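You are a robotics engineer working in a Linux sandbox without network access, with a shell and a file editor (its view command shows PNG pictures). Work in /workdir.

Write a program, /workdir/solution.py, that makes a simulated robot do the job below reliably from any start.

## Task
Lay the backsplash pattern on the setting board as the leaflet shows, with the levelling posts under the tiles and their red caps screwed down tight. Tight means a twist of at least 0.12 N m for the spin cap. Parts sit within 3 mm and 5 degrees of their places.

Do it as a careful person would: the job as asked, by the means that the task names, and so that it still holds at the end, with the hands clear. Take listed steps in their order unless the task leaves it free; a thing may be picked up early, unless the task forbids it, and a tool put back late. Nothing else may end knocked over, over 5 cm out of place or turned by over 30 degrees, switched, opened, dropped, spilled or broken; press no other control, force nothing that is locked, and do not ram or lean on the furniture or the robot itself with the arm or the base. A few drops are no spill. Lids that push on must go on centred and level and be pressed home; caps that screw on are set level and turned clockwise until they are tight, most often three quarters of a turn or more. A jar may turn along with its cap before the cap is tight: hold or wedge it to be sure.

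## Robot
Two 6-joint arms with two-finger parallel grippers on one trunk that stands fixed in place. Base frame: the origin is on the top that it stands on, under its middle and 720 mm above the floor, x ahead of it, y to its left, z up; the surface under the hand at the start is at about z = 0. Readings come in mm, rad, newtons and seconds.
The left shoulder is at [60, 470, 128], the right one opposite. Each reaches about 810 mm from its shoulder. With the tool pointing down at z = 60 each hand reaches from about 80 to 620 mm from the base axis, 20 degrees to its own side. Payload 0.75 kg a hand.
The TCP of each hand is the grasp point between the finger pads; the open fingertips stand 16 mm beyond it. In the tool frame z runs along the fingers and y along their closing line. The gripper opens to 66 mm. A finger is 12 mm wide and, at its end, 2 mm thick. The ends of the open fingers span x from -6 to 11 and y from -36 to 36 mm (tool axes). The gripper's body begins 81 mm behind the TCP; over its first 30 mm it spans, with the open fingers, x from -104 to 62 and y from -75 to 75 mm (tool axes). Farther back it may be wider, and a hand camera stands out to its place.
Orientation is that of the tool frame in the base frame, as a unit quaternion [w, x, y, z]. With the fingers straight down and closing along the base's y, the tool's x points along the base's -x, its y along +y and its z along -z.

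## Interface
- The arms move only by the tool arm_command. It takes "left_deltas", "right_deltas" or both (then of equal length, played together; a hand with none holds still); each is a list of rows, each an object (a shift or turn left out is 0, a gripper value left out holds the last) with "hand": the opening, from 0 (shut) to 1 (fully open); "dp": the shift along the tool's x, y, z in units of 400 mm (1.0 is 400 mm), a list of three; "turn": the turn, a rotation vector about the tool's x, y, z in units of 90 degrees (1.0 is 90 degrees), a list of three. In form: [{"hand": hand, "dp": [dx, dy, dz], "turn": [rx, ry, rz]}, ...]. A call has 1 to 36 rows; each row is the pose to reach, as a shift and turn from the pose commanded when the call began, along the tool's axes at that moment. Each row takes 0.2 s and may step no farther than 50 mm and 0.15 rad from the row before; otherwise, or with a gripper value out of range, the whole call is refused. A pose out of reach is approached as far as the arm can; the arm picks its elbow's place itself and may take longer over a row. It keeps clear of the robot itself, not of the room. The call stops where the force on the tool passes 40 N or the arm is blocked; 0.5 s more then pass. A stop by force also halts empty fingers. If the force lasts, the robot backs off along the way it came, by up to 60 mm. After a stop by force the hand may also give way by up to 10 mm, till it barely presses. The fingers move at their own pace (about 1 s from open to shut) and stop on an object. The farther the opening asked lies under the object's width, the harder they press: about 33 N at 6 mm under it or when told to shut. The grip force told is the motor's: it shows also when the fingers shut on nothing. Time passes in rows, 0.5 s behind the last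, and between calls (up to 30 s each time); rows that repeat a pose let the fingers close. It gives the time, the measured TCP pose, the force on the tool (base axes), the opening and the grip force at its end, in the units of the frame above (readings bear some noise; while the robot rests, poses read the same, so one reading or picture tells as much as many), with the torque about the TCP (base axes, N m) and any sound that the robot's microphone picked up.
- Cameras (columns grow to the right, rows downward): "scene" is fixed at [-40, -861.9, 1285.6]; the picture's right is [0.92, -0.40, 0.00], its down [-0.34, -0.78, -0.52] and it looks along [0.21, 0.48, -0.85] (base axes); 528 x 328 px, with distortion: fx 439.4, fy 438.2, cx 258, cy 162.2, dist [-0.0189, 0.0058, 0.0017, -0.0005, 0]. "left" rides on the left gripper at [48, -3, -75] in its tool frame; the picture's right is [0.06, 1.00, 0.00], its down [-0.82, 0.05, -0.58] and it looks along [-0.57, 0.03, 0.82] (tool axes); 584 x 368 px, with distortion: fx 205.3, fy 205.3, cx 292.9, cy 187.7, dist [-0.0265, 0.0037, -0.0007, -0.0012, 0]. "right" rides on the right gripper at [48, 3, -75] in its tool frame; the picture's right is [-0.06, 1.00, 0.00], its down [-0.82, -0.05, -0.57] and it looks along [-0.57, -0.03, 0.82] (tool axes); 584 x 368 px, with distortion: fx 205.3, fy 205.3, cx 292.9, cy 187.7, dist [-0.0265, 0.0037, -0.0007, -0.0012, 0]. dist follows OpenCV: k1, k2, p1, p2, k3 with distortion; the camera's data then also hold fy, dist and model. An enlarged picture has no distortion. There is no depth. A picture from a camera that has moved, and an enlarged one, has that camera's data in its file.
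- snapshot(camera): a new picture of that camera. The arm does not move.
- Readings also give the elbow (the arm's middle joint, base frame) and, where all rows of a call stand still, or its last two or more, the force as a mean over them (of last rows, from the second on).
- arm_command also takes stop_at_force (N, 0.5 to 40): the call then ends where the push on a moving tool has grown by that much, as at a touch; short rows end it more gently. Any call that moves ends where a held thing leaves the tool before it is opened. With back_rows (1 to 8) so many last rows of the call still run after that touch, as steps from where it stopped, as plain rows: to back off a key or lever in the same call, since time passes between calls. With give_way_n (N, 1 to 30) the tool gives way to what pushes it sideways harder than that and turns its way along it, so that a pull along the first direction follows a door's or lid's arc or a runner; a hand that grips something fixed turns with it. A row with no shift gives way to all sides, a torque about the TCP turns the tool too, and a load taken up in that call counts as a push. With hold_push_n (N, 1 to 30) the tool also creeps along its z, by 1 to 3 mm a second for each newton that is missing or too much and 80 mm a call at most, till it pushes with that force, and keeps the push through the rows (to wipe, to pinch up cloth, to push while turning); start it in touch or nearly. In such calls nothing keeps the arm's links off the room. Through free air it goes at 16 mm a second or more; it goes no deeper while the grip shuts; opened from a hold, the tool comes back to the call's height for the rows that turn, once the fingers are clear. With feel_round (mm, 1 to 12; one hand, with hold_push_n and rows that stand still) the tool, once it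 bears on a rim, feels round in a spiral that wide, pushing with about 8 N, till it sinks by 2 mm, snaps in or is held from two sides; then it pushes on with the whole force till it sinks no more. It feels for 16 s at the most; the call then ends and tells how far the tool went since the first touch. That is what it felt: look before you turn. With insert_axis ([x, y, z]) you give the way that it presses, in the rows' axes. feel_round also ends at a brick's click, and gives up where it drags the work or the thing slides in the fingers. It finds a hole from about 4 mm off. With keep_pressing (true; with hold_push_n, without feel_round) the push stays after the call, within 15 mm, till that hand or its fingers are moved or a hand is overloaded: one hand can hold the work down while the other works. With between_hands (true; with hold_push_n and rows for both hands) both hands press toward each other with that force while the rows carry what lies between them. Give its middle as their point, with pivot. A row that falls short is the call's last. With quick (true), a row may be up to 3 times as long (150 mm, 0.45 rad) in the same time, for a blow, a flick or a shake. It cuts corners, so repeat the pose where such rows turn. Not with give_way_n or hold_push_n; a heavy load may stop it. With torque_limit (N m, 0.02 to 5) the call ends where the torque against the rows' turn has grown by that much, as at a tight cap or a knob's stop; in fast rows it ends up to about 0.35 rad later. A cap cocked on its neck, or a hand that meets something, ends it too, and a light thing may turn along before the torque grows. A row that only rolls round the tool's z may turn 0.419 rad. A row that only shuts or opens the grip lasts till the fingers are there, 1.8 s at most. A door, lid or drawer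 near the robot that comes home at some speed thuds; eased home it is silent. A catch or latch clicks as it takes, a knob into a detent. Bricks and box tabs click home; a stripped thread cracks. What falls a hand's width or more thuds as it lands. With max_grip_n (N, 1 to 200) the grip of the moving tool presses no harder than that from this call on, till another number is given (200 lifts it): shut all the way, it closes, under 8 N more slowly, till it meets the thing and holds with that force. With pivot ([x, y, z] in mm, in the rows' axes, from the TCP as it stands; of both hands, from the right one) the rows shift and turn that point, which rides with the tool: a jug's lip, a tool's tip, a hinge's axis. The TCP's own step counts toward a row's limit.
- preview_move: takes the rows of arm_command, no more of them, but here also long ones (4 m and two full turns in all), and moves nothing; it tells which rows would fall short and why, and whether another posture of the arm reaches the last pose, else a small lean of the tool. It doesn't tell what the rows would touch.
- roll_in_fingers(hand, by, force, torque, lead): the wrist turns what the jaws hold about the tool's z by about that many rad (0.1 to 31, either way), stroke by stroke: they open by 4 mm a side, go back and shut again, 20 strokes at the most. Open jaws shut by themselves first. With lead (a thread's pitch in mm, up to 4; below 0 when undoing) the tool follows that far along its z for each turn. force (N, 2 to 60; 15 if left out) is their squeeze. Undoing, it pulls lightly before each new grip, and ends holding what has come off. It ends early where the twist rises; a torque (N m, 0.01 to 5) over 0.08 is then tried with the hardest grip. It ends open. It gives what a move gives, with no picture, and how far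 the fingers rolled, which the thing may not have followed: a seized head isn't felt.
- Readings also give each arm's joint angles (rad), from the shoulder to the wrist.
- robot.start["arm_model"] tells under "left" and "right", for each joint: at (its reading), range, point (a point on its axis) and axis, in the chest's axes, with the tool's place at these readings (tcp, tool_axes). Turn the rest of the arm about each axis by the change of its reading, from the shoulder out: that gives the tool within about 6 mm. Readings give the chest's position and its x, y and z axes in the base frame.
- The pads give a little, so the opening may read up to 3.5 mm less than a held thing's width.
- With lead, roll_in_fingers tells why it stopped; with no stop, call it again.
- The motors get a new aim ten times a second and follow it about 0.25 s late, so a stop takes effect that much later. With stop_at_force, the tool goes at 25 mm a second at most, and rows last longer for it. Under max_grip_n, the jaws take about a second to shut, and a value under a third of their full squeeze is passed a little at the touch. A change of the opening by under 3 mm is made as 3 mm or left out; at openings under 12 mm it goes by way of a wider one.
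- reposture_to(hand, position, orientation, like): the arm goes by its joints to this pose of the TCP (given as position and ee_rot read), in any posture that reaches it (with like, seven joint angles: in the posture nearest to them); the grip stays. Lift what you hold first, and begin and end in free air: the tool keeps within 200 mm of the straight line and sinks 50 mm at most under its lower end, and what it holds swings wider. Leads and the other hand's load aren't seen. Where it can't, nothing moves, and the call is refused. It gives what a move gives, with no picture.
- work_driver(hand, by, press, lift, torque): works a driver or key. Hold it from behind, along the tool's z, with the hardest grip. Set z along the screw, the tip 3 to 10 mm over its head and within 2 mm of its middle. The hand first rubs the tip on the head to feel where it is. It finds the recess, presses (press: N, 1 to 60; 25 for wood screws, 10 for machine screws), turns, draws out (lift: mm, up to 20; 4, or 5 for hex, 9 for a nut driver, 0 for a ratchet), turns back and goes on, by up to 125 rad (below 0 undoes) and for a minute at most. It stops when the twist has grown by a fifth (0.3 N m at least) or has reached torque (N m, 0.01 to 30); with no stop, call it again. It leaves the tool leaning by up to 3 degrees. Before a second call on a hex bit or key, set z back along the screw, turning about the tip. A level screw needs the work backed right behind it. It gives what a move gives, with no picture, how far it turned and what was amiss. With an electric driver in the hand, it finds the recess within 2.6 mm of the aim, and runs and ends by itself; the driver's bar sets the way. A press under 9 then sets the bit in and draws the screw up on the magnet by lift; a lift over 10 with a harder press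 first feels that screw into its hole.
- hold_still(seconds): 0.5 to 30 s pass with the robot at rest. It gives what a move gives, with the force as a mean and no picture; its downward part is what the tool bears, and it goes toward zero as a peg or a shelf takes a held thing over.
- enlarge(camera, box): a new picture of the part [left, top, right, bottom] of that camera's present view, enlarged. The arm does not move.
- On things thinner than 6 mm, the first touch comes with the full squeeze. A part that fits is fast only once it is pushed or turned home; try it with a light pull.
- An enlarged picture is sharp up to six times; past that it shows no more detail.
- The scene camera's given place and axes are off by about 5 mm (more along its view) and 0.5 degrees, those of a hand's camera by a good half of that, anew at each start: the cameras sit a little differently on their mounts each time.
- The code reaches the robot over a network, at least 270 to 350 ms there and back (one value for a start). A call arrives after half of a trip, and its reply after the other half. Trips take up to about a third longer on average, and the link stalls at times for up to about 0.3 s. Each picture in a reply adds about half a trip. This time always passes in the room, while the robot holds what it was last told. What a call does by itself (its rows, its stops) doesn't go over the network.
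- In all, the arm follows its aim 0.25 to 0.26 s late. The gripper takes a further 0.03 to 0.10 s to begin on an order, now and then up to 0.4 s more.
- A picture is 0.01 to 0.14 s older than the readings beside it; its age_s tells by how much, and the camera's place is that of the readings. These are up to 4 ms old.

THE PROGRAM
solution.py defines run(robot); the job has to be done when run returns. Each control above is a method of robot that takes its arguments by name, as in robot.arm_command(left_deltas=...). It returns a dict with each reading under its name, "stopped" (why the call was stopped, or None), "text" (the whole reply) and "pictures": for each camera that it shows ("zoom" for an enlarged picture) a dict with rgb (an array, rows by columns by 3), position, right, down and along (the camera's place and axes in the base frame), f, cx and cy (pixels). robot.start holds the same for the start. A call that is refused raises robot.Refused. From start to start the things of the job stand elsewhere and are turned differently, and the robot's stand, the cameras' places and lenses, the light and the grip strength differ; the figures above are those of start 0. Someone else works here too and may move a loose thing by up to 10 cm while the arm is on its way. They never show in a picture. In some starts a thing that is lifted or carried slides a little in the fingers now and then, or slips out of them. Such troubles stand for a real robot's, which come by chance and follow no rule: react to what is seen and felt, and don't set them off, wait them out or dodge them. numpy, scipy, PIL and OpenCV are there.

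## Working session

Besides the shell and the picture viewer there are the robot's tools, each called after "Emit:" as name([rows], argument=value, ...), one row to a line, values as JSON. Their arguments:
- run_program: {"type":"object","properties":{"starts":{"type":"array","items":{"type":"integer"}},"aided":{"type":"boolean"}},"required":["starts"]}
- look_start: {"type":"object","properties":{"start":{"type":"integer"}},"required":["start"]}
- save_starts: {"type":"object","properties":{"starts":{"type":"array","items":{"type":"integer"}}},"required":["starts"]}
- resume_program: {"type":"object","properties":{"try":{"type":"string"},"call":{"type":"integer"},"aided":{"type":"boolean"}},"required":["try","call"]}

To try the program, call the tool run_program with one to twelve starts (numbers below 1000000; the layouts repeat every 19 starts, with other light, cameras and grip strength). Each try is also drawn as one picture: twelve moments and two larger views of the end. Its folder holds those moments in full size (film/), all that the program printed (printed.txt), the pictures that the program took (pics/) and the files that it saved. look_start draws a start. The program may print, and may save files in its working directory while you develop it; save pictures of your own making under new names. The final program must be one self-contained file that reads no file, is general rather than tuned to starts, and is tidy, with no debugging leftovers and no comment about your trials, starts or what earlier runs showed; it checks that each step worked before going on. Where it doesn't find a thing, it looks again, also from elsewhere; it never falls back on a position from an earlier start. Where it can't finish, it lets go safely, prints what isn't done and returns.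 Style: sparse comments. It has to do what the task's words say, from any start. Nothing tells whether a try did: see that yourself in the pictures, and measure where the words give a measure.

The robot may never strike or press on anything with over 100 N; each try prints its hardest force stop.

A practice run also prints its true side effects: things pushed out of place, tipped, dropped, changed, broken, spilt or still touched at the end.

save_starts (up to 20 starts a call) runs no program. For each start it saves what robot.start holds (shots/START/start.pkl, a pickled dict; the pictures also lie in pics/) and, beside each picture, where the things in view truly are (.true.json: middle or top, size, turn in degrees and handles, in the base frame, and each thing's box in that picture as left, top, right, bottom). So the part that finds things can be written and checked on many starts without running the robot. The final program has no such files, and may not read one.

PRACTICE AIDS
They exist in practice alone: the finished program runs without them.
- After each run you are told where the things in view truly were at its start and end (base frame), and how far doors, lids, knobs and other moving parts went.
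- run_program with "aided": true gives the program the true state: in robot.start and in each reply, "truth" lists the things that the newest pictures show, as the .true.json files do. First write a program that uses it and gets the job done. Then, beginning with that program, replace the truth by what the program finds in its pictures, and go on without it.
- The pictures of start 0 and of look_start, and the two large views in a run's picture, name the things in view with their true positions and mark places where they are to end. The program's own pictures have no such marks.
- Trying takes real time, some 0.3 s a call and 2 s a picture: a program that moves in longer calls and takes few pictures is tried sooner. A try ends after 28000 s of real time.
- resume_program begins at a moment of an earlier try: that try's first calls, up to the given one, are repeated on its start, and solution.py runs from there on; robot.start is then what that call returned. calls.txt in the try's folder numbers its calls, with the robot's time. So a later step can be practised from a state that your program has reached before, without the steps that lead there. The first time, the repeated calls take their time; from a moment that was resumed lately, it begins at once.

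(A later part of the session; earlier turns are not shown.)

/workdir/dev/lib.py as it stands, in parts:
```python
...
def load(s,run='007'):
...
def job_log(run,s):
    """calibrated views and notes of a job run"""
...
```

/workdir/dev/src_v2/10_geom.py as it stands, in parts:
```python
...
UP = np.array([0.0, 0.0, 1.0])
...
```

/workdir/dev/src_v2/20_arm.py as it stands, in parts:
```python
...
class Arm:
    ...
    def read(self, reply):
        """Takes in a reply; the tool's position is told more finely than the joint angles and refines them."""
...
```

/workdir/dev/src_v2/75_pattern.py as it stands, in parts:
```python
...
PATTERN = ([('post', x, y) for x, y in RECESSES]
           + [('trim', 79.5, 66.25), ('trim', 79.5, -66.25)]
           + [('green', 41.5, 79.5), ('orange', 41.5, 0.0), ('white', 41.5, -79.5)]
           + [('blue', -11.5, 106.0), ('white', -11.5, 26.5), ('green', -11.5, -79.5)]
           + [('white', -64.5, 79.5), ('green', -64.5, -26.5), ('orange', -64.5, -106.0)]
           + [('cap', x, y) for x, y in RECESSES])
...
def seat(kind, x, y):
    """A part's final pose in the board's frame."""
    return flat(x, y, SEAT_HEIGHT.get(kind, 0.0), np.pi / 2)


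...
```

```bash
cd /workdir; python3 dev/odd.py 014 4 5 6 7 8 9 10 11 15 | sed 's/stopped in row . (.* hand): the held thing left the tool.*//' | cut -c1-110
```

```text
===== 4 layout 4
[1 call 104] 221 post [ 513 -117] right (0, 0.12) 14 7.0 8 4.7 to [ 295 -206] True
 inspect share 0.94 [ 2.57 -0.92 0.12 0. -0.01 0.81]
 in hand share 0.89 [-2.33 0.09 2.68 -0.04 -0.11 -0.01] 2.7
 post down [-0.59 0.07 -4.18 -0.36 0.08 -0.18]
[2 call 147] 295 post [527  49] left (0, 0.36) 14 7.0 8 2.7 to [134 -12] False
 inspect share 0.74 [-1.45 -2.49 0.06 -0.01 0. 1.92]
[3 call 209] 418 trim [ 465 -281] right (-20, 0.0) 14 7.0 8 0.5 to [413 -34] True
 tile miss [-1. 0.39 -1.22] down [-1.07 0.52 -3.34 -0.31 0.02 -0.02]
[4 call 246] 530 trim [134  23] right (-20, 0.0) 14 7.0 8 0.0 to [ 412 -166] True
 inspect share 0.96 [-2.25 0.81 -0.02 -0. -0.01 0.33]
 sits False
[4 call 246] 592 trim [ 414 -166] right (-20, 0.0) 14 7.0 2 1.6 to [ 412 -166] True
 tile miss [0.5 0.23 0.52] down [ 0.53 -0.37 -2.8 0.11 -0.28 0.27]
 sits False
[5 call 356] 704 green [ 516 -510] right (-8, 0.0) 14 7.0 8 0.0 to [375 -20] True
 inspect share 0.70 [-1.44 -1.26 -0.15 0. -0. 0.07]
[10 call 509] 1030 green [133  23] right (-8, 0.0) 14 7.0 8 0.0 to [ 321 -179] True
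 pick miss [-0.07 2.25 3.33] opening 47.5
 BLOCKED the fingers have no room at the place
[11 call 580] 1142 white [605 211] left (-8, 0.24) 14 7.0 8 1.4 to [269 -20] True
 inspect share 0.60 [ 0.53 -1.27 -0.01 0. -0. 0.01]
stock [605.26 211.22] 6 [('gr', 486, 339, 0.86), ('wh', 604,
[11 call 580] 1161 white [604 211] left (-8, 0.24) 14 7.0 8 1.4 to [269 -20] True
 inspect share 0.94 [-0.46 -2.23 -0.37 0. -0.03 0.63]
 pick miss [ 2.79 -1.1 4.97] opening 47.5
 tile miss [ 0.06 -0.59 0.81] down [-0.22 1.66 -3.55 0.39 0.17 0.12]
 tile miss [-0.2 0.3 -0.2] down [ 0.6 -0.84 -3.27 0.2 -0.32 -0.07]
 tile miss [ 0.05 0.4 -0.17] down [ 0.55 0.39 -3.74 0.54 -0.12 0.03]
[14 call 706] 1396 cap [ 481 -208] right ((-2.7), 0.0) 14 7.0 8 0.0 to [295 -47] True
 cap down [-0.88 -1.16 -9.58 -0.63 0.38 0.35]
picks 25 end 17 call 897
===== 5 layout 5
[1 call 104] 216 post [ 581 -357] right (0, -0.24) 14 7.0 8 1.7 to [ 302 -203] True
 inspect share 0.04 [-0.08 1.05 0. -0. 0. -0.26]
stock [ 581.48 -357.55] 16 [('po', 444, 102, 0.64), ('po', 5
[1 call 104] 253 post [ 518 -284] right (0, 0.0) 14 7.0 8 1.2 to [ 302 -203] True
 in hand share 0.80 [-0.09 0.05 -5. 0.02 -0.08 -0.01] 2.6
[3 call 197] 425 trim [ 375 -584] right (-20, 0.0) 14 7.0 8 0.1 to [419 -30] True
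 in hand share 0.75 [10.04 0.11 -4.79 -0.04 8.61 -0.3 ] 17.2
 search 9 2 share 0.72 [-11.36 0.82 1.63 -0.58 2.02 0.12] z 23.6
 sits False
[3 call 197] 479 trim [418 -42] right (-20, 0.0) 14 7.0 8 0.0 to [419 -30] True
 in hand share 0.75 [ 0.64 -0.06 -3.1 0.01 -1.61 -0.33] 17.2
 search 9 2 share 0.67 [ 0.3 0.01 -0.1 -0.31 0.34 -0.02] z 21.9
[4 call 248] 529 trim [602 261] left (-20, 0.0) 14 7.0 8 0.3 to [134 -24] False
 inspect share 0.89 [-2.39 -1.93 -0.01 0. -0. -0.27]
[4 call 248] 580 trim [133 -23] right (-20, 0.0) 14 7.0 8 0.0 to [ 419 -163] True
 in hand share 0.84 [ 1.96 0.02 -4.58 -0. -2.98 -0.01] 17.2
 in hand share 0.54 [0. 0. 0. 0. 0. 0.] 17.2
 sits False
[4 call 248] 665 trim [ 421 -163] right (-20, 0.0) 8 4.0 0 6.2 to [ 419 -163] True
 in hand share 0.73 [-0.86 -0.19 3.18 0.04 5.49 -0.08] 17.4
 in hand share 0.59 [ 1.03 0.02 -0.07 0.01 0.5 -0. ] 17.4
 in hand share 0.52 [ 1.31 0.1 -8.79 -0.01 -0.05 -0.04] 17.4
 sits False
[4 call 248] 725 trim [ 420 -163] right (-20, 0.0) 14 7.0 2 2.0 to [ 419 -163] True
 in hand share 0.58 [-0.1 0.11 -0.08 -0.02 0.21 0.12] 17.8
 in hand share 0.50 [ 1.05 0.18 -7.25 -0.03 -0.09 0.05] 17.4
 in hand share 0.64 [-0.9 0.16 0.01 -0.03 -0.01 0.07] 17.3
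 search 9 2 share 0.70 [ 0.22 0.21 0.18 -0.29 -0.24 0.07] z 22.2
[5 call 363] 779 green [ 150 -250] right (-8, 0.0) 14 7.0 8 0.0 to [381 -17] True
 SLIP [ 150.73 -250.63 86.3 ] [ -1.07 -0.58 -39.21] ['
 search 55 3 share 0.93 [-2.27 1.27 -0.19 -0.08 -0.16 -7.82] z -0.2
[8 call 490] 1046 blue [ 523 -105] right (0, 0.0) 14 7.0 8 1.6 to [328   8] True
 in hand share 0.97 [ 0.49 0.07 -6.42 -0.04 -1.17 0.02] 47.0
 search 9 2 share 0.69 [ 0.26 -0.18 0.51 -0.13 -0.13 0.04] z 22.5
[10 call 549] 1160 green [165  88] right (-8, 0.0) 14 7.0 8 0.5 to [ 329 -176] True
 pick miss [0.86 2.71 4.55] opening 47.3
 BLOCKED the fingers have no room at the place
picks 29 end 17 call 938
===== 6 layout 6
[2 call 142] 288 post [489 -17] left (0, 0.36) 14 7.0 8 3.2 to [356 -53] True
 post miss 5 [ 1.43 0.44 -0.17]
[9 call 359] 746 white [ 191 -284] right (-8, 0.0) 14 7.0 8 0.0 to [329  25] True
 tile miss [-1.33 0.4 -1.08] down [-2.4 -1.71 -3.97 -0.71 0.48 -0.08]
[10 call 405] 853 green [ 500 -418] right (-8, 0.0) 14 7.0 8 0.2 to [329 -80] True
 inspect share 0.06 [ 2.21 0.25 -0.01 0. 0. -2.39]
stock [ 500.88 -418.43] 7 [('gr', 351, 334, 0.88), ('gr', 49
[16 call 704] 1548 cap [109  71] right ((-2.7), 0.0) 14 7.0 8 0.0 to [356 -53] True
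 cap down [ 0.23 0.09 -8.4 -0.15 0.09 0.1 ]
picks 22 end 17 call 806
===== 7 layout 7
[1 call 109] 222 post [ 475 -199] right (0, -0.24) 14 7.0 8 1.3 to [ 249 -157] True
 inspect share 0.00 [-0.63 0.27 -0. 0. 0. 90.24]
stock [ 475.21 -199.16] 16 [('po', 421, -270, 0.7), ('po', 4
[2 call 152] 310 post [485  68] left (0, 0.36) 14 7.0 8 2.4 to [ 302 -105] True
 post miss 5 [ 0.9 0.98 -0.91]
 post down [ 1.75 0.86 -3.22 0.24 -0.35 -0.16]
[3 call 204] 401 trim [378 144] left (-20, 0.0) 14 7.0 8 0.1 to [367  13] True
 sits False
[4 call 260] 505 trim [ 358 -360] right (-20, 0.0) 14 7.0 8 0.2 to [ 367 -118] True
 sits False
[11 call 491] 949 white [426   6] right (-36, 0.0) 14 1.5 0 9.9 to [223  27] True
 tile miss [-0.16 0.02 -0.11] down [ 0.11 -0.79 -2.47 -0.22 0.31 -0.16]
picks 21 end 17 call 826
===== 8 layout 8
[2 call 144] 298 post [158  14] right (0, 0.0) 14 7.0 8 0.2 to [356 -60] True
 post down [-1.84 0.2 -2.85 -0.17 0.21 -0.04]
[3 call 182] 367 trim [552 326] left (-20, 0.0) 14 7.0 8 0.1 to [423  57] True
 in hand share 0.65 [ 0.29 0.06 -0.1 -0.01 0.16 0. ] 17.1
[4 call 211] 428 trim [ 227 -179] right (-20, 0.0) 14 7.0 8 0.1 to [420 -74] True
 search 9 2 share 0.97 [ 0.25 -2.05 0.8 -10.99 -0.39 0.07] z 22.8
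 sits False
[4 call 211] 492 trim [422 -74] right (-20, 0.0) 14 1.5 0 6.7 to [420 -74] True
 sits False
[4 call 211] 547 trim [422 -75] right (-20, 0.0) 14 1.5 0 6.7 to [420 -74] True
 in hand share 0.85 [ 1.32 -0.27 -2.88 0.06 -1.09 0.04] 17.1
 sits False
[4 call 211] 638 trim [422 -75] right (0, 0.12) 14 7.0 2 4.1 to [420 -74] True
 pick miss [0.07 0.67 2.03] opening 17.1
 search 9 2 share 0.92 [ -0.45 -1.92 0.56 -10.53 -0.28 -0.1 ] z 22.6
 sits False
[4 call 211] 699 trim [422 -75] right (-20, 0.0) 14 1.5 0 7.2 to [420 -74] True
 sits False
[4 call 211] 766 trim [422 -74] right (-20, 0.0) 14 1.5 0 7.2 to [420 -74] True
 sits False
[4 call 211] 832 trim [422 -75] right (-20, 0.12) 14 7.0 2 2.4 to [420 -74] True
 in hand share 0.78 [ 4.05 -0.01 -2.04 0.01 0.04 -0.07] 17.4
 search 9 2 share 0.96 [-4.68 -1.56 2.6 -8.64 1.77 0.53] z 24.6
 sits False
[12 call 720] 1448 green [461 181] left (-8, 0.0) 14 7.0 8 0.4 to [277 -32] True
 tile miss [-0.87 1.01 -2.4 ] down [-0.71 1.96 -4.24 0.82 0.38 -0.21]
[14 call 816] 1646 cap [289 202] left ((-2.7), 0.0) 14 7.0 8 0.0 to [305  46] True
 in hand share 0.75 [ 0.51 0.11 -5.34 -0.03 1.36 -0. ] 23.1
picks 27 end 17 call 1027
===== 9 layout 9
[2 call 143] 287 post [ 478 -118] right (0, 0.24) 14 7.0 8 1.2 to [350  44] True
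 post down [-0.62 -0.31 -3. -0.37 -0.12 0.08]
 post miss 5 [-2.43 -0.23 1.02]
 post down [-2.05 0.05 -2.87 -0.38 0.21 0.04]
[7 call 318] 615 white [220 601] left (-8, 0.0) 14 7.0 8 0.1 to [376  17] True
 pick miss [-1.69 -0.71 -2.89] opening 62.0
[7 call 318] 641 white [220 601] left (-8, 0.0) 14 7.0 8 0.4 to [376  17] True
 inspect share 0.17 [-4.03 -0.48 -0.02 0. 0. -1.71]
stock [220.84 601.09] 10 [('gr', 323, 298, 0.87), ('gr', 202
[10 call 455] 902 green [323 298] left (-8, 0.0) 14 7.0 8 0.1 to [323  17] True
 tile miss [0.55 0.02 0.15] down [-0.32 1.4 -3.32 0.47 0.17 -0.49]
picks 22 end 17 call 835
===== 10 layout 10
[1 call 124] 273 post [ 543 -156] right (0, 0.0) 14 7.0 8 1.5 to [305  -7] True
 pick miss [0.97 0.68 2.96] opening 2.4
[2 call 164] 354 post [520 -68] right (0, 0.24) 14 7.0 8 1.2 to [358  45] True
 post down [-0.7 -0.92 -2.44 -0.43 -0.03 -0.21]
[3 call 214] 440 trim [444 285] left (-20, 0.0) 14 7.0 8 0.0 to [423 164] True
 in hand share 0.83 [ 2.51 0.05 -0.27 -0.01 0.38 0.18] 17.1
[9 call 410] 898 white [133 -11] left (-8, 0.0) 14 7.0 8 0.0 to [332 125] True
 pick miss [ 0.22 3.14 -2.2 ] opening 47.4
[10 call 463] 970 green [359 -94] right (-8, 0.0) 14 7.0 2 1.5 to [331  19] True
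 SLIP [336.68 7.53 72.85] [ 23. -100.49 -8.52] ['stopped in row 13 (right hand): the held thing left the tool;
 search 55 3 share 0.95 [ 4.48 -3.85 9.06 -10.26 -2.28 -5.26] z 31.1
[10 call 463] 1071 green [134 -12] right (-8, 0.0) 14 7.0 8 0.0 to [331  19] True
 in hand share 0.98 [-0.56 0.04 -2.27 -0.01 3.13 0.06] 47.4
[11 call 536] 1138 white [ 332 -248] right (-8, 0.0) 14 7.0 8 0.0 to [134 -12] False
 pick miss [-1.82 -0.89 -2.06] opening 47.4
[12 call 585] 1240 green [236 488] left (-8, 0.0) 14 7.0 8 6.8 to [279  72] True
picks 24 end 17 call 871
===== 11 layout 11
[2 call 139] 291 post [486  78] left (0, 0.24) 14 7.0 8 1.2 to [353 -57] True
 in hand share 0.76 [ 0.87 0.02 1.76 0.02 -6.25 0. ] 2.8
 post down [-0.01 1.19 -2.43 0.36 -0.03 0.12]
 post down [-0.6 1.92 -2.47 0.44 0.2 0.03]
 post miss 5 [ 1.25 -0.06 -0.08]
 post down [ 0.74 0.54 -4.7 0.13 0.33 0.12]
 search 9 2 share 0.77 [-0.17 -3.16 1.64 -6.92 -0.37 -0.39] z 20.6
 sits False
[2 call 139] 404 post [350 -56] right (0, -0.12) 14 7.0 8 0.4 to [353 -57] True
 post miss 5 [1.72 0.16 0.95]
 post down [ 2.13 0.05 -2.73 0.16 -0.15 0.18]
[3 call 256] 496 trim [439 244] left (-20, 0.0) 14 7.0 8 0.0 to [419  61] True
 in hand share 0.79 [ 0.63 0.02 -3.33 0. -2.95 -0.2 ] 17.1
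[11 call 509] 1020 white [ 195 -414] right (-36, 0.24) 14 7.0 8 15.4 to [134  12] False
 pick miss [ 1.39 -0.51 -29.67] opening 61.9
[11 call 509] 1039 white [ 195 -413] right (36, -0.12) 14 7.0 8 15.6 to [134 -12] False
 pick miss [ 0.3 -0.89 -27.94] opening 61.9
[11 call 509] 1058 white [ 195 -413] right (-8, -0.24) 8 4.0 2 25.0 to [275  76] True
 go stopped ["right hand out of reach, approached as far as the arm can: row 3 (row 3: the arm would meet the 
 BLOCKED the right hand did not get where it should
[11 call 509] 1060 white [ 195 -413] right (-36, 0.0) 14 7.0 8 20.1 to [134   0] False
 pick miss [ 0.46 1.16 -45.21] opening 61.9
[11 call 509] 1078 white [ 195 -413] right (-8, -0.12) 8 4.0 2 26.9 to [275  76] True
 go stopped ["right hand out of reach, approached as far as the arm can: row 3 (row 3: the arm would meet the 
 BLOCKED the right hand did not get where it should
[11 call 509] 1080 white [ 195 -413] right (36, -0.36) 14 7.0 8 19.2 to [146 -12] False
 pick miss [ 0.83 -0.36 -11.08] opening 61.9
[11 call 509] 1100 white [ 195 -413] right (-36, 0.48) 14 7.0 8 20.1 to [134  12] False
picks 26 end 17 call 875
===== 15 layout 15
[0 call 74] 147 post [477  91] left (0, 0.12) 14 7.0 8 0.4 to [301  56] True
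 post miss 5 [-2.12 -0.28 1.62]
 post down [-1.86 0.32 -2.79 0.15 0.4 0.12]
 post miss 5 [-0.98 0.26 -0.27]
[1 call 128] 247 post [482 -31] right (0, 0.24) 14 7.0 8 1.8 to [ 303 -102] True
 post down [-0.37 -1.04 -1.89 -0.27 0.07 -0.17]
[12 call 490] 957 green [186 338] left (-8, 0.12) 14 7.0 8 2.7 to [275 -23] True
 pick miss [-0.1 2.12 -2.16] opening 47.2
[15 call 650] 1303 cap [ 587 -323] right ((-2.7), 0.0) 14 7.0 8 0.0 to [ 303 -102] True
 pick miss [ 0.65 -0.28 2.13] opening 24.0
[16 call 719] 1468 cap [ 269 -367] right ((-2.7), 0.0) 14 7.0 8 0.0 to [355 -49] True
 pick miss [-0.79 -0.04 -2.22] opening 23.0
 in hand share 0.86 [-0.25 0.06 -4.25 0.01 1.06 -0. ] 23.0
 cap down [-0.84 -0.67 -8.37 -0.7 -0.06 -0.2 ]
picks 19 end 17 call 780
```

```bash
cd /workdir; grep -A32 -E "^1146 " runs/014_start13/out.txt | cut -c1-130; cat > /tmp/t4.py <<'EOF'
import pickle,sys,numpy as np
log=pickle.load(open('/workdir/runs/014_start13/log.pkl','rb')); last={}
for i,(n,k,r) in enumerate(log):
    if n=='note' or not r.get('truth'): continue
    for t in r['truth']:
        c=np.array(t['centre'])
        for key,p in dict(post=(302,53),w1=(329,26),w2=(275,80),g=(275,-26),cap=(302,53)).items():
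            if np.linalg.norm(c[:2]-p)<14 and {'post':'post','cap':'cap'}.get(key,'long') in t['name']:
                s=(tuple(t['centre']),t['tilt'])
                if last.get(key)!=s and c[2]<(45 if key!='cap' else 70): print(i,n,round(r.get('time_s',0)),key,s)
                last[key]=s
EOF
python3 /tmp/t4.py
```

```text
1146 cap [563 317] left (np.float64(-2.7), 0.0) play 14 7.0 8 cost 0.0 to [308  57] True
  inspect share 0.93 [ 1.36  0.1  -0.04 -0.01 -0.    0.  ]
  pick miss [-0.43  1.27 -0.21] opening 25.0
  in hand share 0.84 [ 0.32  0.05 -0.39 -0.04 -0.52  0.  ] 25.0
  in hand share 0.87 [ 0.15  0.06 -0.31 -0.05 -0.06  0.  ] 25.0
  in hand share 0.89 [ 0.05  0.01 -0.19 -0.02  0.12  0.  ] 25.0
  cap down [-0.11  0.11 -4.94  0.17 -0.14 -0.14]
  search 9 2 share 0.94 [ 0.03 -0.32  4.82  0.23  0.05 -0.  ] z 38.8
  sits True
  stroke False wrist 2.64 [ 0.25 -0.3   2.58] 25.0
  stroke False wrist 2.69 [-0.68  0.38  0.9 ] 25.0
  stroke False wrist 2.69 [0.17 0.08 2.88] 25.0
  stroke False wrist 2.68 [-0.99  0.41  1.86] 23.2
    creep -1.92 0.046 0.31 []
    creep -1.88 0.054 0.31 []
    creep -1.82 0.052 0.28 []
    creep -1.77 0.046 0.28 []
    creep -1.72 0.045 0.26 []
    creep -1.66 0.036 0.19 []
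    creep -1.61 0.035 0.18 []
    creep -1.55 0.026 0.03 []
    creep -1.50 0.029 0.12 []
    creep -1.45 0.028 0.12 []
    creep -1.41 0.033 0.12 []
    creep -1.34 0.020 0.07 []
    creep -1.12 0.010 0.05 []
    creep -1.07 0.008 0.02 []
    creep -1.03 0.014 0.06 []
    creep -0.97 0.008 0.03 []
    creep -0.92 0.008 0.02 []
    creep -0.88 0.014 0.11 []
    creep -0.82 0.007 0.02 []
    creep -0.77 0.006 0.01 []
99 arm_command 203 post ((302.0, 53.0, 41.0), 1)
100 arm_command 204 post ((302.0, 53.0, 40.0), 1)
101 arm_command 206 post ((301.0, 53.0, 37.0), 1)
102 arm_command 207 post ((301.0, 53.0, 37.0), 0)
490 arm_command 830 w1 ((329.0, 26.0, 37.0), 0)
491 arm_command 831 w1 ((328.0, 28.0, 37.0), 1)
492 arm_command 832 w1 ((329.0, 26.0, 37.0), 0)
493 arm_command 834 w1 ((328.0, 26.0, 33.0), 0)
494 arm_command 835 w1 ((329.0, 27.0, 33.0), 0)
495 arm_command 837 w1 ((329.0, 26.0, 28.0), 0)
496 arm_command 839 w1 ((328.0, 26.0, 28.0), 0)
564 arm_command 957 w2 ((274.0, 81.0, 40.0), 1)
565 arm_command 958 w2 ((274.0, 79.0, 39.0), 0)
566 arm_command 960 w2 ((275.0, 80.0, 33.0), 0)
567 arm_command 962 w2 ((276.0, 80.0, 35.0), 1)
567 arm_command 962 post ((302.0, 53.0, 37.0), 0)
568 arm_command 963 w2 ((275.0, 80.0, 34.0), 0)
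569 arm_command 965 w2 ((275.0, 80.0, 28.0), 0)
597 arm_command 1021 g ((275.0, -27.0, 41.0), 1)
600 arm_command 1023 g ((274.0, -27.0, 44.0), 0)
602 arm_command 1026 g ((275.0, -28.0, 43.0), 0)
603 arm_command 1027 g ((275.0, -27.0, 38.0), 0)
604 arm_command 1029 g ((275.0, -26.0, 32.0), 0)
605 arm_command 1030 g ((275.0, -26.0, 35.0), 0)
606 arm_command 1032 g ((275.0, -27.0, 28.0), 0)
607 arm_command 1034 w1 ((329.0, 26.0, 28.0), 0)
662 arm_command 1133 g ((275.0, -26.0, 28.0), 0)
691 arm_command 1185 w1 ((328.0, 26.0, 28.0), 0)
691 arm_command 1185 post ((301.0, 53.0, 37.0), 0)
706 arm_command 1211 post ((302.0, 53.0, 37.0), 0)
715 arm_command 1234 w1 ((329.0, 26.0, 28.0), 0)
715 arm_command 1234 post ((303.0, 52.0, 37.0), 1)
716 arm_command 1236 post ((303.0, 52.0, 37.0), 0)
717 arm_command 1244 post ((302.0, 53.0, 37.0), 0)
732 arm_command 1277 post ((302.0, 52.0, 37.0), 0)
733 arm_command 1288 post ((302.0, 53.0, 37.0), 0)
738 arm_command 1296 w1 ((329.0, 26.0, 29.0), 0)
738 arm_command 1296 w2 ((275.0, 80.0, 29.0), 0)
738 arm_command 1296 post ((302.0, 53.0, 38.0), 0)
739 arm_command 1298 w1 ((329.0, 26.0, 28.0), 0)
739 arm_command 1298 w2 ((275.0, 80.0, 28.0), 0)
739 arm_command 1298 post ((302.0, 53.0, 37.0), 0)
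742 arm_command 1302 w1 ((328.0, 26.0, 28.0), 0)
750 arm_command 1310 w1 ((329.0, 26.0, 28.0), 0)
752 arm_command 1312 w1 ((329.0, 26.0, 29.0), 2)
752 arm_command 1312 w2 ((275.0, 79.0, 31.0), 2)
752 arm_command 1312 post ((303.0, 53.0, 39.0), 2)
753 arm_command 1314 w1 ((328.0, 26.0, 28.0), 1)
753 arm_command 1314 w2 ((275.0, 80.0, 29.0), 1)
753 arm_command 1314 post ((303.0, 53.0, 38.0), 1)
755 arm_command 1316 post ((302.0, 53.0, 38.0), 1)
756 arm_command 1317 w1 ((328.0, 26.0, 28.0), 0)
756 arm_command 1317 w2 ((275.0, 80.0, 29.0), 0)
756 arm_command 1317 post ((302.0, 53.0, 38.0), 0)
757 arm_command 1318 w2 ((275.0, 80.0, 28.0), 0)
758 arm_command 1319 post ((302.0, 53.0, 37.0), 0)
766 arm_command 1332 w1 ((329.0, 26.0, 28.0), 0)
767 arm_command 1333 w1 ((328.0, 27.0, 31.0), 2)
767 arm_command 1333 w2 ((275.0, 80.0, 29.0), 2)
767 arm_command 1333 post ((302.0, 54.0, 39.0), 2)
768 arm_command 1336 w1 ((326.0, 26.0, 35.0), 4)
768 arm_command 1336 w2 ((274.0, 79.0, 32.0), 7)
768 arm_command 1336 post ((299.0, 57.0, 44.0), 6)
770 arm_command 1340 w1 ((329.0, 26.0, 33.0), 3)
770 arm_command 1340 w2 ((277.0, 79.0, 35.0), 3)
770 arm_command 1340 post ((303.0, 57.0, 44.0), 2)
771 arm_command 1342 w1 ((329.0, 26.0, 32.0), 5)
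771 arm_command 1342 w2 ((277.0, 79.0, 35.0), 5)
771 arm_command 1342 post ((303.0, 56.0, 43.0), 5)
772 arm_command 1344 w1 ((331.0, 25.0, 33.0), 2)
772 arm_command 1344 w2 ((280.0, 76.0, 35.0), 2)
772 arm_command 1344 post ((306.0, 54.0, 44.0), 2)
773 arm_command 1345 w1 ((330.0, 23.0, 34.0), 2)
773 arm_command 1345 w2 ((279.0, 76.0, 35.0), 2)
773 arm_command 1345 post ((305.0, 53.0, 44.0), 2)
774 arm_command 1346 w1 ((329.0, 22.0, 33.0), 1)
774 arm_command 1346 w2 ((279.0, 75.0, 35.0), 1)
774 arm_command 1346 g ((275.0, -27.0, 28.0), 0)
774 arm_command 1346 post ((304.0, 52.0, 44.0), 1)
775 arm_command 1348 w1 ((330.0, 22.0, 33.0), 1)
775 arm_command 1348 post ((305.0, 52.0, 43.0), 1)
776 arm_command 1349 w1 ((332.0, 23.0, 33.0), 2)
776 arm_command 1349 w2 ((281.0, 74.0, 35.0), 2)
776 arm_command 1349 post ((307.0, 52.0, 43.0), 2)
778 arm_command 1351 w1 ((333.0, 23.0, 33.0), 1)
778 arm_command 1351 w2 ((281.0, 74.0, 34.0), 1)
778 arm_command 1351 post ((308.0, 52.0, 43.0), 1)
779 arm_command 1352 w1 ((333.0, 22.0, 33.0), 1)
779 arm_command 1352 w2 ((281.0, 74.0, 33.0), 1)
779 arm_command 1352 post ((308.0, 52.0, 42.0), 1)
780 arm_command 1353 w1 ((333.0, 23.0, 32.0), 0)
780 arm_command 1353 w2 ((281.0, 74.0, 32.0), 0)
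780 arm_command 1353 post ((308.0, 52.0, 41.0), 0)
795 arm_command 1387 w1 ((329.0, 25.0, 32.0), 2)
795 arm_command 1387 w2 ((276.0, 75.0, 31.0), 2)
795 arm_command 1387 post ((304.0, 54.0, 41.0), 2)
796 arm_command 1389 w1 ((330.0, 25.0, 32.0), 2)
796 arm_command 1389 post ((304.0, 54.0, 40.0), 2)
797 arm_command 1390 w1 ((329.0, 25.0, 32.0), 2)
797 arm_command 1390 post ((303.0, 54.0, 41.0), 2)
798 arm_command 1391 w1 ((328.0, 24.0, 32.0), 2)
799 arm_command 1392 w1 ((327.0, 23.0, 32.0), 2)
799 arm_command 1392 w2 ((276.0, 76.0, 31.0), 2)
799 arm_command 1392 post ((303.0, 54.0, 40.0), 2)
800 arm_command 1393 w1 ((327.0, 23.0, 31.0), 2)
803 arm_command 1396 w1 ((328.0, 25.0, 31.0), 4)
803 arm_command 1396 w2 ((276.0, 75.0, 32.0), 4)
803 arm_command 1396 post ((303.0, 54.0, 40.0), 4)
804 arm_command 1398 w1 ((328.0, 25.0, 31.0), 3)
804 arm_command 1398 w2 ((276.0, 75.0, 31.0), 3)
804 arm_command 1398 post ((303.0, 54.0, 40.0), 3)
810 arm_command 1413 w1 ((329.0, 25.0, 31.0), 3)
810 arm_command 1413 g ((276.0, -27.0, 28.0), 0)
811 arm_command 1414 w1 ((326.0, 25.0, 34.0), 5)
811 arm_command 1414 w2 ((275.0, 77.0, 33.0), 5)
811 arm_command 1414 post ((301.0, 55.0, 42.0), 5)
812 arm_command 1418 w1 ((322.0, 29.0, 34.0), 3)
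812 arm_command 1418 w2 ((264.0, 75.0, 35.0), 3)
812 arm_command 1418 g ((275.0, -27.0, 28.0), 0)
812 arm_command 1418 post ((292.0, 55.0, 44.0), 3)
813 arm_command 1420 w2 ((265.0, 75.0, 35.0), 3)
813 arm_command 1420 post ((293.0, 55.0, 44.0), 3)
814 arm_command 1421 w1 ((323.0, 29.0, 34.0), 3)
815 arm_command 1422 w1 ((329.0, 24.0, 33.0), 1)
815 arm_command 1422 w2 ((278.0, 76.0, 33.0), 1)
815 arm_command 1422 post ((303.0, 53.0, 42.0), 1)
816 arm_command 1424 w1 ((330.0, 24.0, 32.0), 0)
816 arm_command 1424 w2 ((278.0, 76.0, 32.0), 0)
816 arm_command 1424 post ((304.0, 53.0, 41.0), 0)
817 arm_command 1426 w2 ((276.0, 74.0, 32.0), 0)
817 arm_command 1426 post ((303.0, 53.0, 41.0), 0)
818 arm_command 1426 w1 ((329.0, 23.0, 32.0), 0)
818 arm_command 1426 w2 ((277.0, 75.0, 32.0), 0)
819 arm_command 1428 post ((303.0, 52.0, 41.0), 0)
820 arm_command 1429 w1 ((329.0, 24.0, 31.0), 3)
820 arm_command 1429 w2 ((275.0, 75.0, 31.0), 3)
820 arm_command 1429 post ((302.0, 53.0, 40.0), 3)
1005 snapshot 0 cap ((303.0, 54.0, 52.0), 3)
```

```bash
cd /workdir; cat > dev/caps.py <<'EOF'
exec(open('/workdir/dev/lib.py').read())
run,s,a,b=sys.argv[1],int(sys.argv[2]),int(sys.argv[3]),int(sys.argv[4])
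log,arms,B,notes,views=job_log(run,s); prev=None
for i,(n,k,r) in enumerate(log):
    if n!='arm_command': continue
    name='left' if 'left_deltas' in k else 'right'; arm=arms[name]; arm.read(r)
    if a<=i<=b:
        rows=k[name+'_deltas']; T=arm.tool; p=min([B@seat(*p) for p in PATTERN[-3:]],key=lambda P:np.linalg.norm(P[:2,3]-T[:2,3]))
        post=[t for t in r.get('truth') or [] if 'post' in t['name'] and np.linalg.norm(p[:2,3]-t['centre'][:2])<15]
        cap=[t for t in r.get('truth') or [] if 'cap' in t['name'] and np.linalg.norm(p[:2,3]-t['centre'][:2])<15]
        print(i,name[0],len(rows),'h%.0f'%r[name+'_opening'],'w%.2f'%arm.wrist,'tcp',(T[:3,3]-p[:3,3]-UP*34).round(1),'F',np.round(r[name+'_contact_force']).astype(int),'tz %.2f'%r[name+'_wrist_torque'][2],(r['stopped'] or '')[:22],
              *[(t['centre'][2],t['yaw'],t['tilt']) for t in post+cap])
EOF
python3 dev/caps.py 014 13 706 786; grep -A75 -E "^1146 " runs/014_start13/out.txt | tail -43 | grep -v creep | cut -c1-130 | head -14
```

```text
706 l 1 h25 w-2.54 tcp [-0.3  0.  -0.6] F [  6 -10   0] tz -0.03  (37.0, -90.0, 0)
707 l 5 h25 w-2.55 tcp [-0.2 -0.2 -1. ] F [ 4 -7  9] tz -0.03  (37.0, -90.0, 0)
708 l 35 h25 w2.64 tcp [-0.3  0.3 -2.6] F [-4  7  1] tz 0.08  (37.0, -92.0, 0)
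709 l 1 h42 w2.65 tcp [-0.4  0.4 -3.8] F [-4  6  1] tz 0.06  (37.0, -92.0, 0)
710 l 12 h42 w-2.06 tcp [-0.4  0.6 -4.3] F [ 0 -2  3] tz -0.02  (37.0, -92.0, 0)
711 l 4 h42 w-2.05 tcp [-1.6  0.2 -1.9] F [ 0 -1 -6] tz 0.01  (37.0, -92.0, 0)
712 l 2 h42 w-2.05 tcp [ 1.5 -0.3  1.7] F [ 0  1 -3] tz 0.04  (37.0, -92.0, 0)
713 l 2 h42 w-2.05 tcp [-1.5  1.6 -2.4] F [  5 -10   1] tz -0.03  (37.0, -92.0, 0)
714 l 2 h42 w-2.05 tcp [ 1.2 -0.7  1.6] F [-6  8 -2] tz 0.04  (37.0, -92.0, 0)
715 l 1 h25 w-2.05 tcp [ 1.3 -0.9  1.7] F [-2  2  0] tz 0.01  (37.0, -90.0, 1)
716 l 5 h25 w-2.05 tcp [ 0.5 -1.   0.8] F [ 3 -6 13] tz -0.09  (37.0, -90.0, 0)
717 l 32 h25 w2.69 tcp [ 0.7 -0.4 -0.9] F [ 2 -4  9] tz -0.04  (37.0, -91.0, 0)
718 l 1 h42 w2.70 tcp [-0.2  1.3 -4. ] F [1 0 4] tz 0.01  (37.0, -91.0, 0)
719 l 12 h42 w-2.00 tcp [-1.1  1.9 -6.6] F [ 1 -2  4] tz -0.09  (37.0, -91.0, 0)
720 l 4 h42 w-2.01 tcp [-0.9  3.1 -6.5] F [ 1 -2 -6] tz 0.09  (37.0, -91.0, 0)
721 l 2 h42 w-2.01 tcp [-0.9 -0.2 -2.1] F [ 1 -2 -7] tz 0.02  (37.0, -91.0, 0)
722 l 2 h42 w-2.01 tcp [ 0.   0.3 -1.3] F [ 4 -5 -6] tz 0.08  (37.0, -91.0, 0)
723 l 1 h25 w-2.01 tcp [ 0.7  0.5 -0.6] F [ 4 -6  1] tz 0.05  (37.0, -91.0, 0)
724 l 5 h25 w-2.01 tcp [ 0.8  0.2 -1.1] F [ 3 -5  8] tz -0.03  (37.0, -91.0, 0)
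725 l 32 h25 w2.69 tcp [-0.2 -0.1 -2.9] F [-1  4  5] tz 0.00  (37.0, -91.0, 0)
726 l 1 h42 w2.70 tcp [-0.1 -0.2 -3. ] F [-1  1  2] tz -0.03  (37.0, -91.0, 0)
727 l 12 h42 w-2.00 tcp [-0.2 -0.1 -4. ] F [-1  2  2] tz 0.01  (37.0, -91.0, 0)
728 l 4 h42 w-2.00 tcp [-0.  -0.5 -2.1] F [ 4 -5 -6] tz 0.02  (37.0, -91.0, 0)
729 l 2 h42 w-2.00 tcp [-0.5  0.5 -0.1] F [-1  2 -5] tz -0.03  (37.0, -91.0, 0)
730 l 2 h42 w-2.00 tcp [-0.1 -0.3  0.5] F [-2  2 -3] tz -0.02  (37.0, -91.0, 0)
731 l 1 h25 w-2.00 tcp [ 0.1 -0.8  1. ] F [-2  5  0] tz -0.01  (37.0, -91.0, 0)
732 l 5 h25 w-2.01 tcp [ 0.4 -1.1  0.4] F [ 4 -6 11] tz -0.04  (37.0, -91.0, 0)
733 l 32 h23 w2.68 tcp [ 1.  -0.4 -1.9] F [ 4 -6  7] tz 0.14  (37.0, -92.0, 0)
734 l 1 h42 w2.70 tcp [ 0.9 -0.3 -2.1] F [-1  2  2] tz 0.04  (37.0, -92.0, 0)
735 l 12 h42 w-2.00 tcp [ 0.9  0.4 -3.9] F [-2  2  1] tz -0.04  (37.0, -92.0, 0)
736 l 4 h42 w-2.00 tcp [-0.   0.2 -2.1] F [ 2  0 -6] tz 0.07  (37.0, -92.0, 0)
737 l 2 h42 w-2.00 tcp [-0.3  0.6 -1.4] F [ 0  1 -7] tz 0.05  (37.0, -92.0, 0)
738 l 1 h23 w-2.00 tcp [ 0.3  0.1 -0.6] F [-3  4 -2] tz 0.03  (38.0, -92.0, 0)
739 l 5 h23 w-2.00 tcp [ 0.2  0.1 -1.2] F [ 3 -2 10] tz -0.09  (37.0, -92.0, 0)
740 l 32 h24 w-1.92 tcp [-1.  -2.1 -1.5] F [ 1 -2  1] tz -0.11 stopped in row 3 (left (37.0, -92.0, 0)
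741 l 1 h23 w-1.92 tcp [-1.1 -2.  -1.4] F [-3  3  0] tz 0.31  (37.0, -92.0, 0)
742 l 1 h23 w-1.88 tcp [-1.1 -2.1 -1.4] F [ 1 -6  1] tz 0.31  (37.0, -92.0, 0)
743 l 1 h24 w-1.82 tcp [-1.3 -2.2 -1.3] F [-3  2  0] tz 0.28  (37.0, -92.0, 0)
744 l 1 h24 w-1.77 tcp [-1.9 -2.6 -1.4] F [-3  2 -1] tz 0.28  (37.0, -92.0, 0)
745 l 1 h24 w-1.72 tcp [-2.4 -3.  -1.4] F [ 1 -5  2] tz 0.26  (37.0, -93.0, 0)
746 l 1 h24 w-1.66 tcp [-3.4 -3.5 -1.4] F [ 0 -3  1] tz 0.19  (37.0, -93.0, 0)
747 l 1 h23 w-1.61 tcp [-4.1 -3.3 -1.4] F [-2  0  0] tz 0.18  (37.0, -92.0, 0)
748 l 1 h22 w-1.55 tcp [-6.7 -4.4 -1.6] F [-2 -2  2] tz 0.03  (37.0, -92.0, 0)
749 l 1 h20 w-1.50 tcp [-8.4 -5.5 -1.5] F [-2 -2  2] tz 0.12  (37.0, -92.0, 0)
750 l 1 h19 w-1.45 tcp [-9.2 -5.2 -1.5] F [-3  0  1] tz 0.12  (37.0, -92.0, 0)
751 l 1 h18 w-1.41 tcp [-10.3  -5.3  -1.5] F [-6  4  0] tz 0.12  (37.0, -92.0, 0)
752 l 1 h8 w-1.34 tcp [-15.1  -5.8  -2.6] F [-4 -1  5] tz 0.07  (39.0, -91.0, 2)
753 l 27 h0 w-1.16 tcp [-16.4  -7.8  -2. ] F [2 0 1] tz 0.01 stopped in row 2 (left (38.0, -92.0, 1)
754 l 1 h0 w-1.12 tcp [-16.6  -7.9  -2. ] F [ 0 -1  1] tz 0.05  (38.0, -92.0, 1)
755 l 1 h0 w-1.07 tcp [-17.1  -8.   -2.1] F [-1  1  0] tz 0.02  (38.0, -92.0, 1)
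756 l 1 h0 w-1.03 tcp [-17.3  -8.1  -2.2] F [ 0 -1  0] tz 0.06  (38.0, -92.0, 0)
757 l 1 h0 w-0.97 tcp [-17.6  -8.1  -2.2] F [-1  1  0] tz 0.03  (38.0, -92.0, 0)
758 l 1 h0 w-0.92 tcp [-17.9  -8.3  -2.1] F [ 0 -1  0] tz 0.02  (37.0, -92.0, 0)
759 l 1 h0 w-0.88 tcp [-18.1  -8.4  -2.1] F [ 1 -2  1] tz 0.11  (37.0, -92.0, 0)
760 l 1 h0 w-0.82 tcp [-18.2  -8.5  -2. ] F [ 0 -1  0] tz 0.02  (37.0, -92.0, 0)
761 l 1 h0 w-0.77 tcp [-18.2  -8.4  -1.8] F [ 0 -1  0] tz 0.01  (37.0, -92.0, 0)
762 l 1 h0 w-0.72 tcp [-18.3  -8.4  -1.7] F [-4  6  0] tz 0.10  (37.0, -92.0, 0)
763 l 1 h0 w-0.67 tcp [-18.1  -8.4  -1.5] F [-5  4 -1] tz 0.04  (37.0, -92.0, 0)
764 l 1 h0 w-0.61 tcp [-18.1  -8.4  -1.3] F [-4  6 -1] tz 0.02  (37.0, -92.0, 0)
765 l 1 h0 w-0.57 tcp [-18.1  -8.4  -1.3] F [-3  5  1] tz 0.07  (37.0, -92.0, 0)
766 l 22 h0 w2.70 tcp [-18.7  -9.2  -1.2] F [ 0 -1  1] tz 0.06  (37.0, -91.0, 0)
767 l 1 h40 w2.73 tcp [-30.9 -23.8   1.8] F [  2 -16   2] tz -0.28  (39.0, -92.0, 2)
768 l 12 h42 w-2.00 tcp [-15.2  -8.9   2.6] F [ 1 -3  3] tz -0.05  (44.0, -89.0, 6)
769 l 6 h42 w-1.97 tcp [0.1 0.2 1. ] F [ 2 -4  4] tz 0.04  (44.0, -89.0, 6)
770 l 1 h24 w-1.97 tcp [-0.   1.4  1.3] F [-5  9  0] tz 0.01  (44.0, -91.0, 2)
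771 l 5 h24 w-1.97 tcp [-0.5 -0.3  0.5] F [-1  3  9] tz -0.07  (43.0, -91.0, 5)
772 l 32 h24 w-1.00 tcp [-0.3 -0.4 -0. ] F [ 4 -6  3] tz -0.10 stopped in row 8 (left (44.0, -91.0, 2)
773 l 1 h24 w-0.97 tcp [-0.9 -1.  -0.2] F [ 0 -2  0] tz 0.13  (44.0, -93.0, 2)
774 l 1 h24 w-0.93 tcp [-2.4 -1.1 -0.4] F [-1  2 -1] tz 0.20  (44.0, -93.0, 1)
775 l 1 h23 w-0.87 tcp [-2.5 -0.8 -0.4] F [-2  2 -3] tz 0.17  (43.0, -93.0, 1)
776 l 1 h20 w-0.82 tcp [-3.3  0.3 -0.5] F [-2  2  2] tz 0.06  (43.0, -92.0, 2)
777 l 1 h20 w-0.77 tcp [-3.6  0.8 -0.6] F [-6  8  1] tz 0.23  (43.0, -92.0, 2)
778 l 1 h20 w-0.74 tcp [-3.8  1.2 -0.9] F [ 2 -4  6] tz 0.27  (43.0, -92.0, 1)
779 l 1 h19 w-0.69 tcp [-4.4  1.6 -1.6] F [ 0 -1  4] tz 0.34  (42.0, -92.0, 1)
780 l 1 h42 w-0.66 tcp [-2.5  0.1 -1.3] F [-5  8 -3] tz 0.05  (41.0, -92.0, 0)
781 l 1 h42 w-0.33 tcp [-2.3 -0.3 -1.1] F [ 1 -2  1] tz 0.02  (41.0, -92.0, 0)
782 l 6 h42 w-0.33 tcp [-2.3 -0.1  8.9] F [ 1 -3 -6] tz -0.02  (41.0, -92.0, 0)
783 l 6 h42 w-0.34 tcp [-2.1 -0.1 48.1] F [ 0 -1 -7] tz 0.04  (41.0, -92.0, 0)
784 l 1 h66 w-0.34 tcp [-2.1 -0.3 48.7] F [ 5 -8 -3] tz 0.00  (41.0, -92.0, 0)
786 l 23 h66 w2.15 tcp [-0.8 -1.  36.7] F [-1  3  1] tz -0.02  (41.0, -92.0, 0)
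  stroke False wrist 2.70 [18.69  9.23  1.23] 0.0
  stroke True wrist -0.69 [ 4.41 -1.59  1.61] 19.2
  search 9 2 share 0.92 [-6.03 -1.09  2.04 -0.22  0.5   0.  ] z 36.0
  sits False
  stroke False wrist 2.69 [15.04  9.89  0.26] 0.0
  stroke True wrist -1.84 [-2.01 -0.62  1.79] 23.4
  search 9 2 share 0.83 [-0.88  0.49  1.2   0.47 -1.56  0.  ] z 35.2
  sits True
CHECKPOINT 15 call 728
1444 cap [ 600 -255] right (np.float64(-2.7), 0.0) play 14 7.0 8 cost 4.1 to [ 310 -101] True
  inspect share 0.91 [ 1.05  0.36 -0.1   0.01  0.   -0.  ]
  pick miss [-1.29 -0.27  0.07] opening 24.6
  in hand share 0.88 [ 0.1   0.23 -0.64 -0.02 -0.56  0.  ] 24.6
  in hand share 0.88 [ 0.18  0.1  -0.31  0.04 -0.14 -0.  ] 24.6
```

```bash
cd /workdir && wc -l src/*.py dev/*.py && cat dev/mk.sh && cat dev/j1.py && cat dev/rec.py
```

```text
    71 src/10_geom.py
   216 src/20_arm.py
    98 src/30_shapes.py
   167 src/40_view.py
    95 src/45_board.py
    56 src/50_calib.py
   105 src/55_parts.py
   195 src/60_survey.py
   198 src/70_plan.py
    23 src/75_pattern.py
   465 src/80_job.py
    17 dev/ana1.py
    36 dev/ana2.py
    28 dev/ana3.py
    29 dev/ana4.py
    27 dev/ana5.py
    11 dev/ana6.py
    17 dev/b_hand.py
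    14 dev/b_search.py
    22 dev/b_survey.py
    33 dev/base.py
    22 dev/bench.py
    12 dev/caps.py
    11 dev/draw.py
    43 dev/e1.py
    18 dev/ik0.py
    13 dev/j1.py
    29 dev/kin0.py
    66 dev/lib.py
    18 dev/lint.py
    15 dev/mont.py
    30 dev/odd.py
    24 dev/p2.py
    34 dev/p3.py
    27 dev/p4.py
    11 dev/p5.py
    54 dev/p6.py
    16 dev/p7.py
    12 dev/p8.py
    17 dev/p9.py
    27 dev/rec.py
     9 dev/recal.py
    14 dev/show_hand.py
    14 dev/show_note.py
    96 dev/vis0.py
  2555 total
#!/bin/bash
# mk.sh probe.py : solution = src + rec + probe
cd /workdir; cat src/*.py dev/rec.py "$@" > solution.py; python3 -c "import ast;ast.parse(open('solution.py').read())"
def run(robot):
    robot = Rec(robot)
    try:
        job = Job(robot); job.get_bearings()
        for kind, x, y in PATTERN:
            checkpoint(job); job.put(kind, job.board @ seat(kind, x, y))
        checkpoint(job)
        job.visit(job.arms[0], within_reach(job.arms[0], pointing_down(job.board[:3, 3] + (-20, -30, 190), 0))); job.arms[0].look()
        for a in job.arms: job.park(a)
    except Exception as e:
        say(_tb.format_exc()); print('FAIL', len(job.laid), repr(e)[:200])
    finally:
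        robot.save(); print('real', round(_tm.time() - robot.t0))

import pickle as _pk, time as _tm, os as _os, traceback as _tb, io as _io
np.set_printoptions(precision=2, suppress=True, linewidth=200)
class Rec:
    def __init__(s, robot): s._r = robot; s.start = robot.start; s.Refused = robot.Refused; s.log = [('start', {}, robot.start)]; s.t0 = _tm.time(); s.n = 0
    def __getattr__(s, name):
        def f(**k):
            s.n += 1
            r = getattr(s._r, name)(**k); s.log.append((name, k, r)); return r
        return f
    def note(s, what, *a): s.log.append(('note', what, a))
    def save(s): _pk.dump(s.log, open('log.pkl', 'wb'))
_out = open('out.txt', 'w')
def say(*a): print(*a, file=_out, flush=True)
def job_state(job):
    pt = lambda p: (p.kind, p.pose, p.score)
    return dict(board=job.board, loose=[pt(p) for p in job.loose], laid=[pt(p) for p in job.laid], out=[a.name for a in job.out],
                arms={a.name: (a.base, a.offset, a.mount, a.told_mount, a.lag) for a in job.arms})
def restore(job, st):
    job.board = st['board']; job.loose = [Part(*p) for p in st['loose']]; job.laid = [Part(*p) for p in st['laid']]
    job.out = {a for a in job.arms if a.name in st['out']}
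    for a in job.arms: a.base, a.offset, a.mount, a.told_mount, a.lag = st['arms'][a.name]
def checkpoint(job):
    job.robot.note('state', job_state(job)); say('CHECKPOINT', len(job.laid), 'call', job.robot.n)
    _pk.dump(job_state(job), open('state%d.pkl' % len(job.laid), 'wb'))
DEG = np.array([1, 1, 1, 57.3, 57.3, 57.3])
def extra(arm): return [l[:150] for l in arm.reply['text'].split('\n') if not l.startswith(('left_', 'right_', 'chest', 'time')) and 'joints allow' not in l]
```

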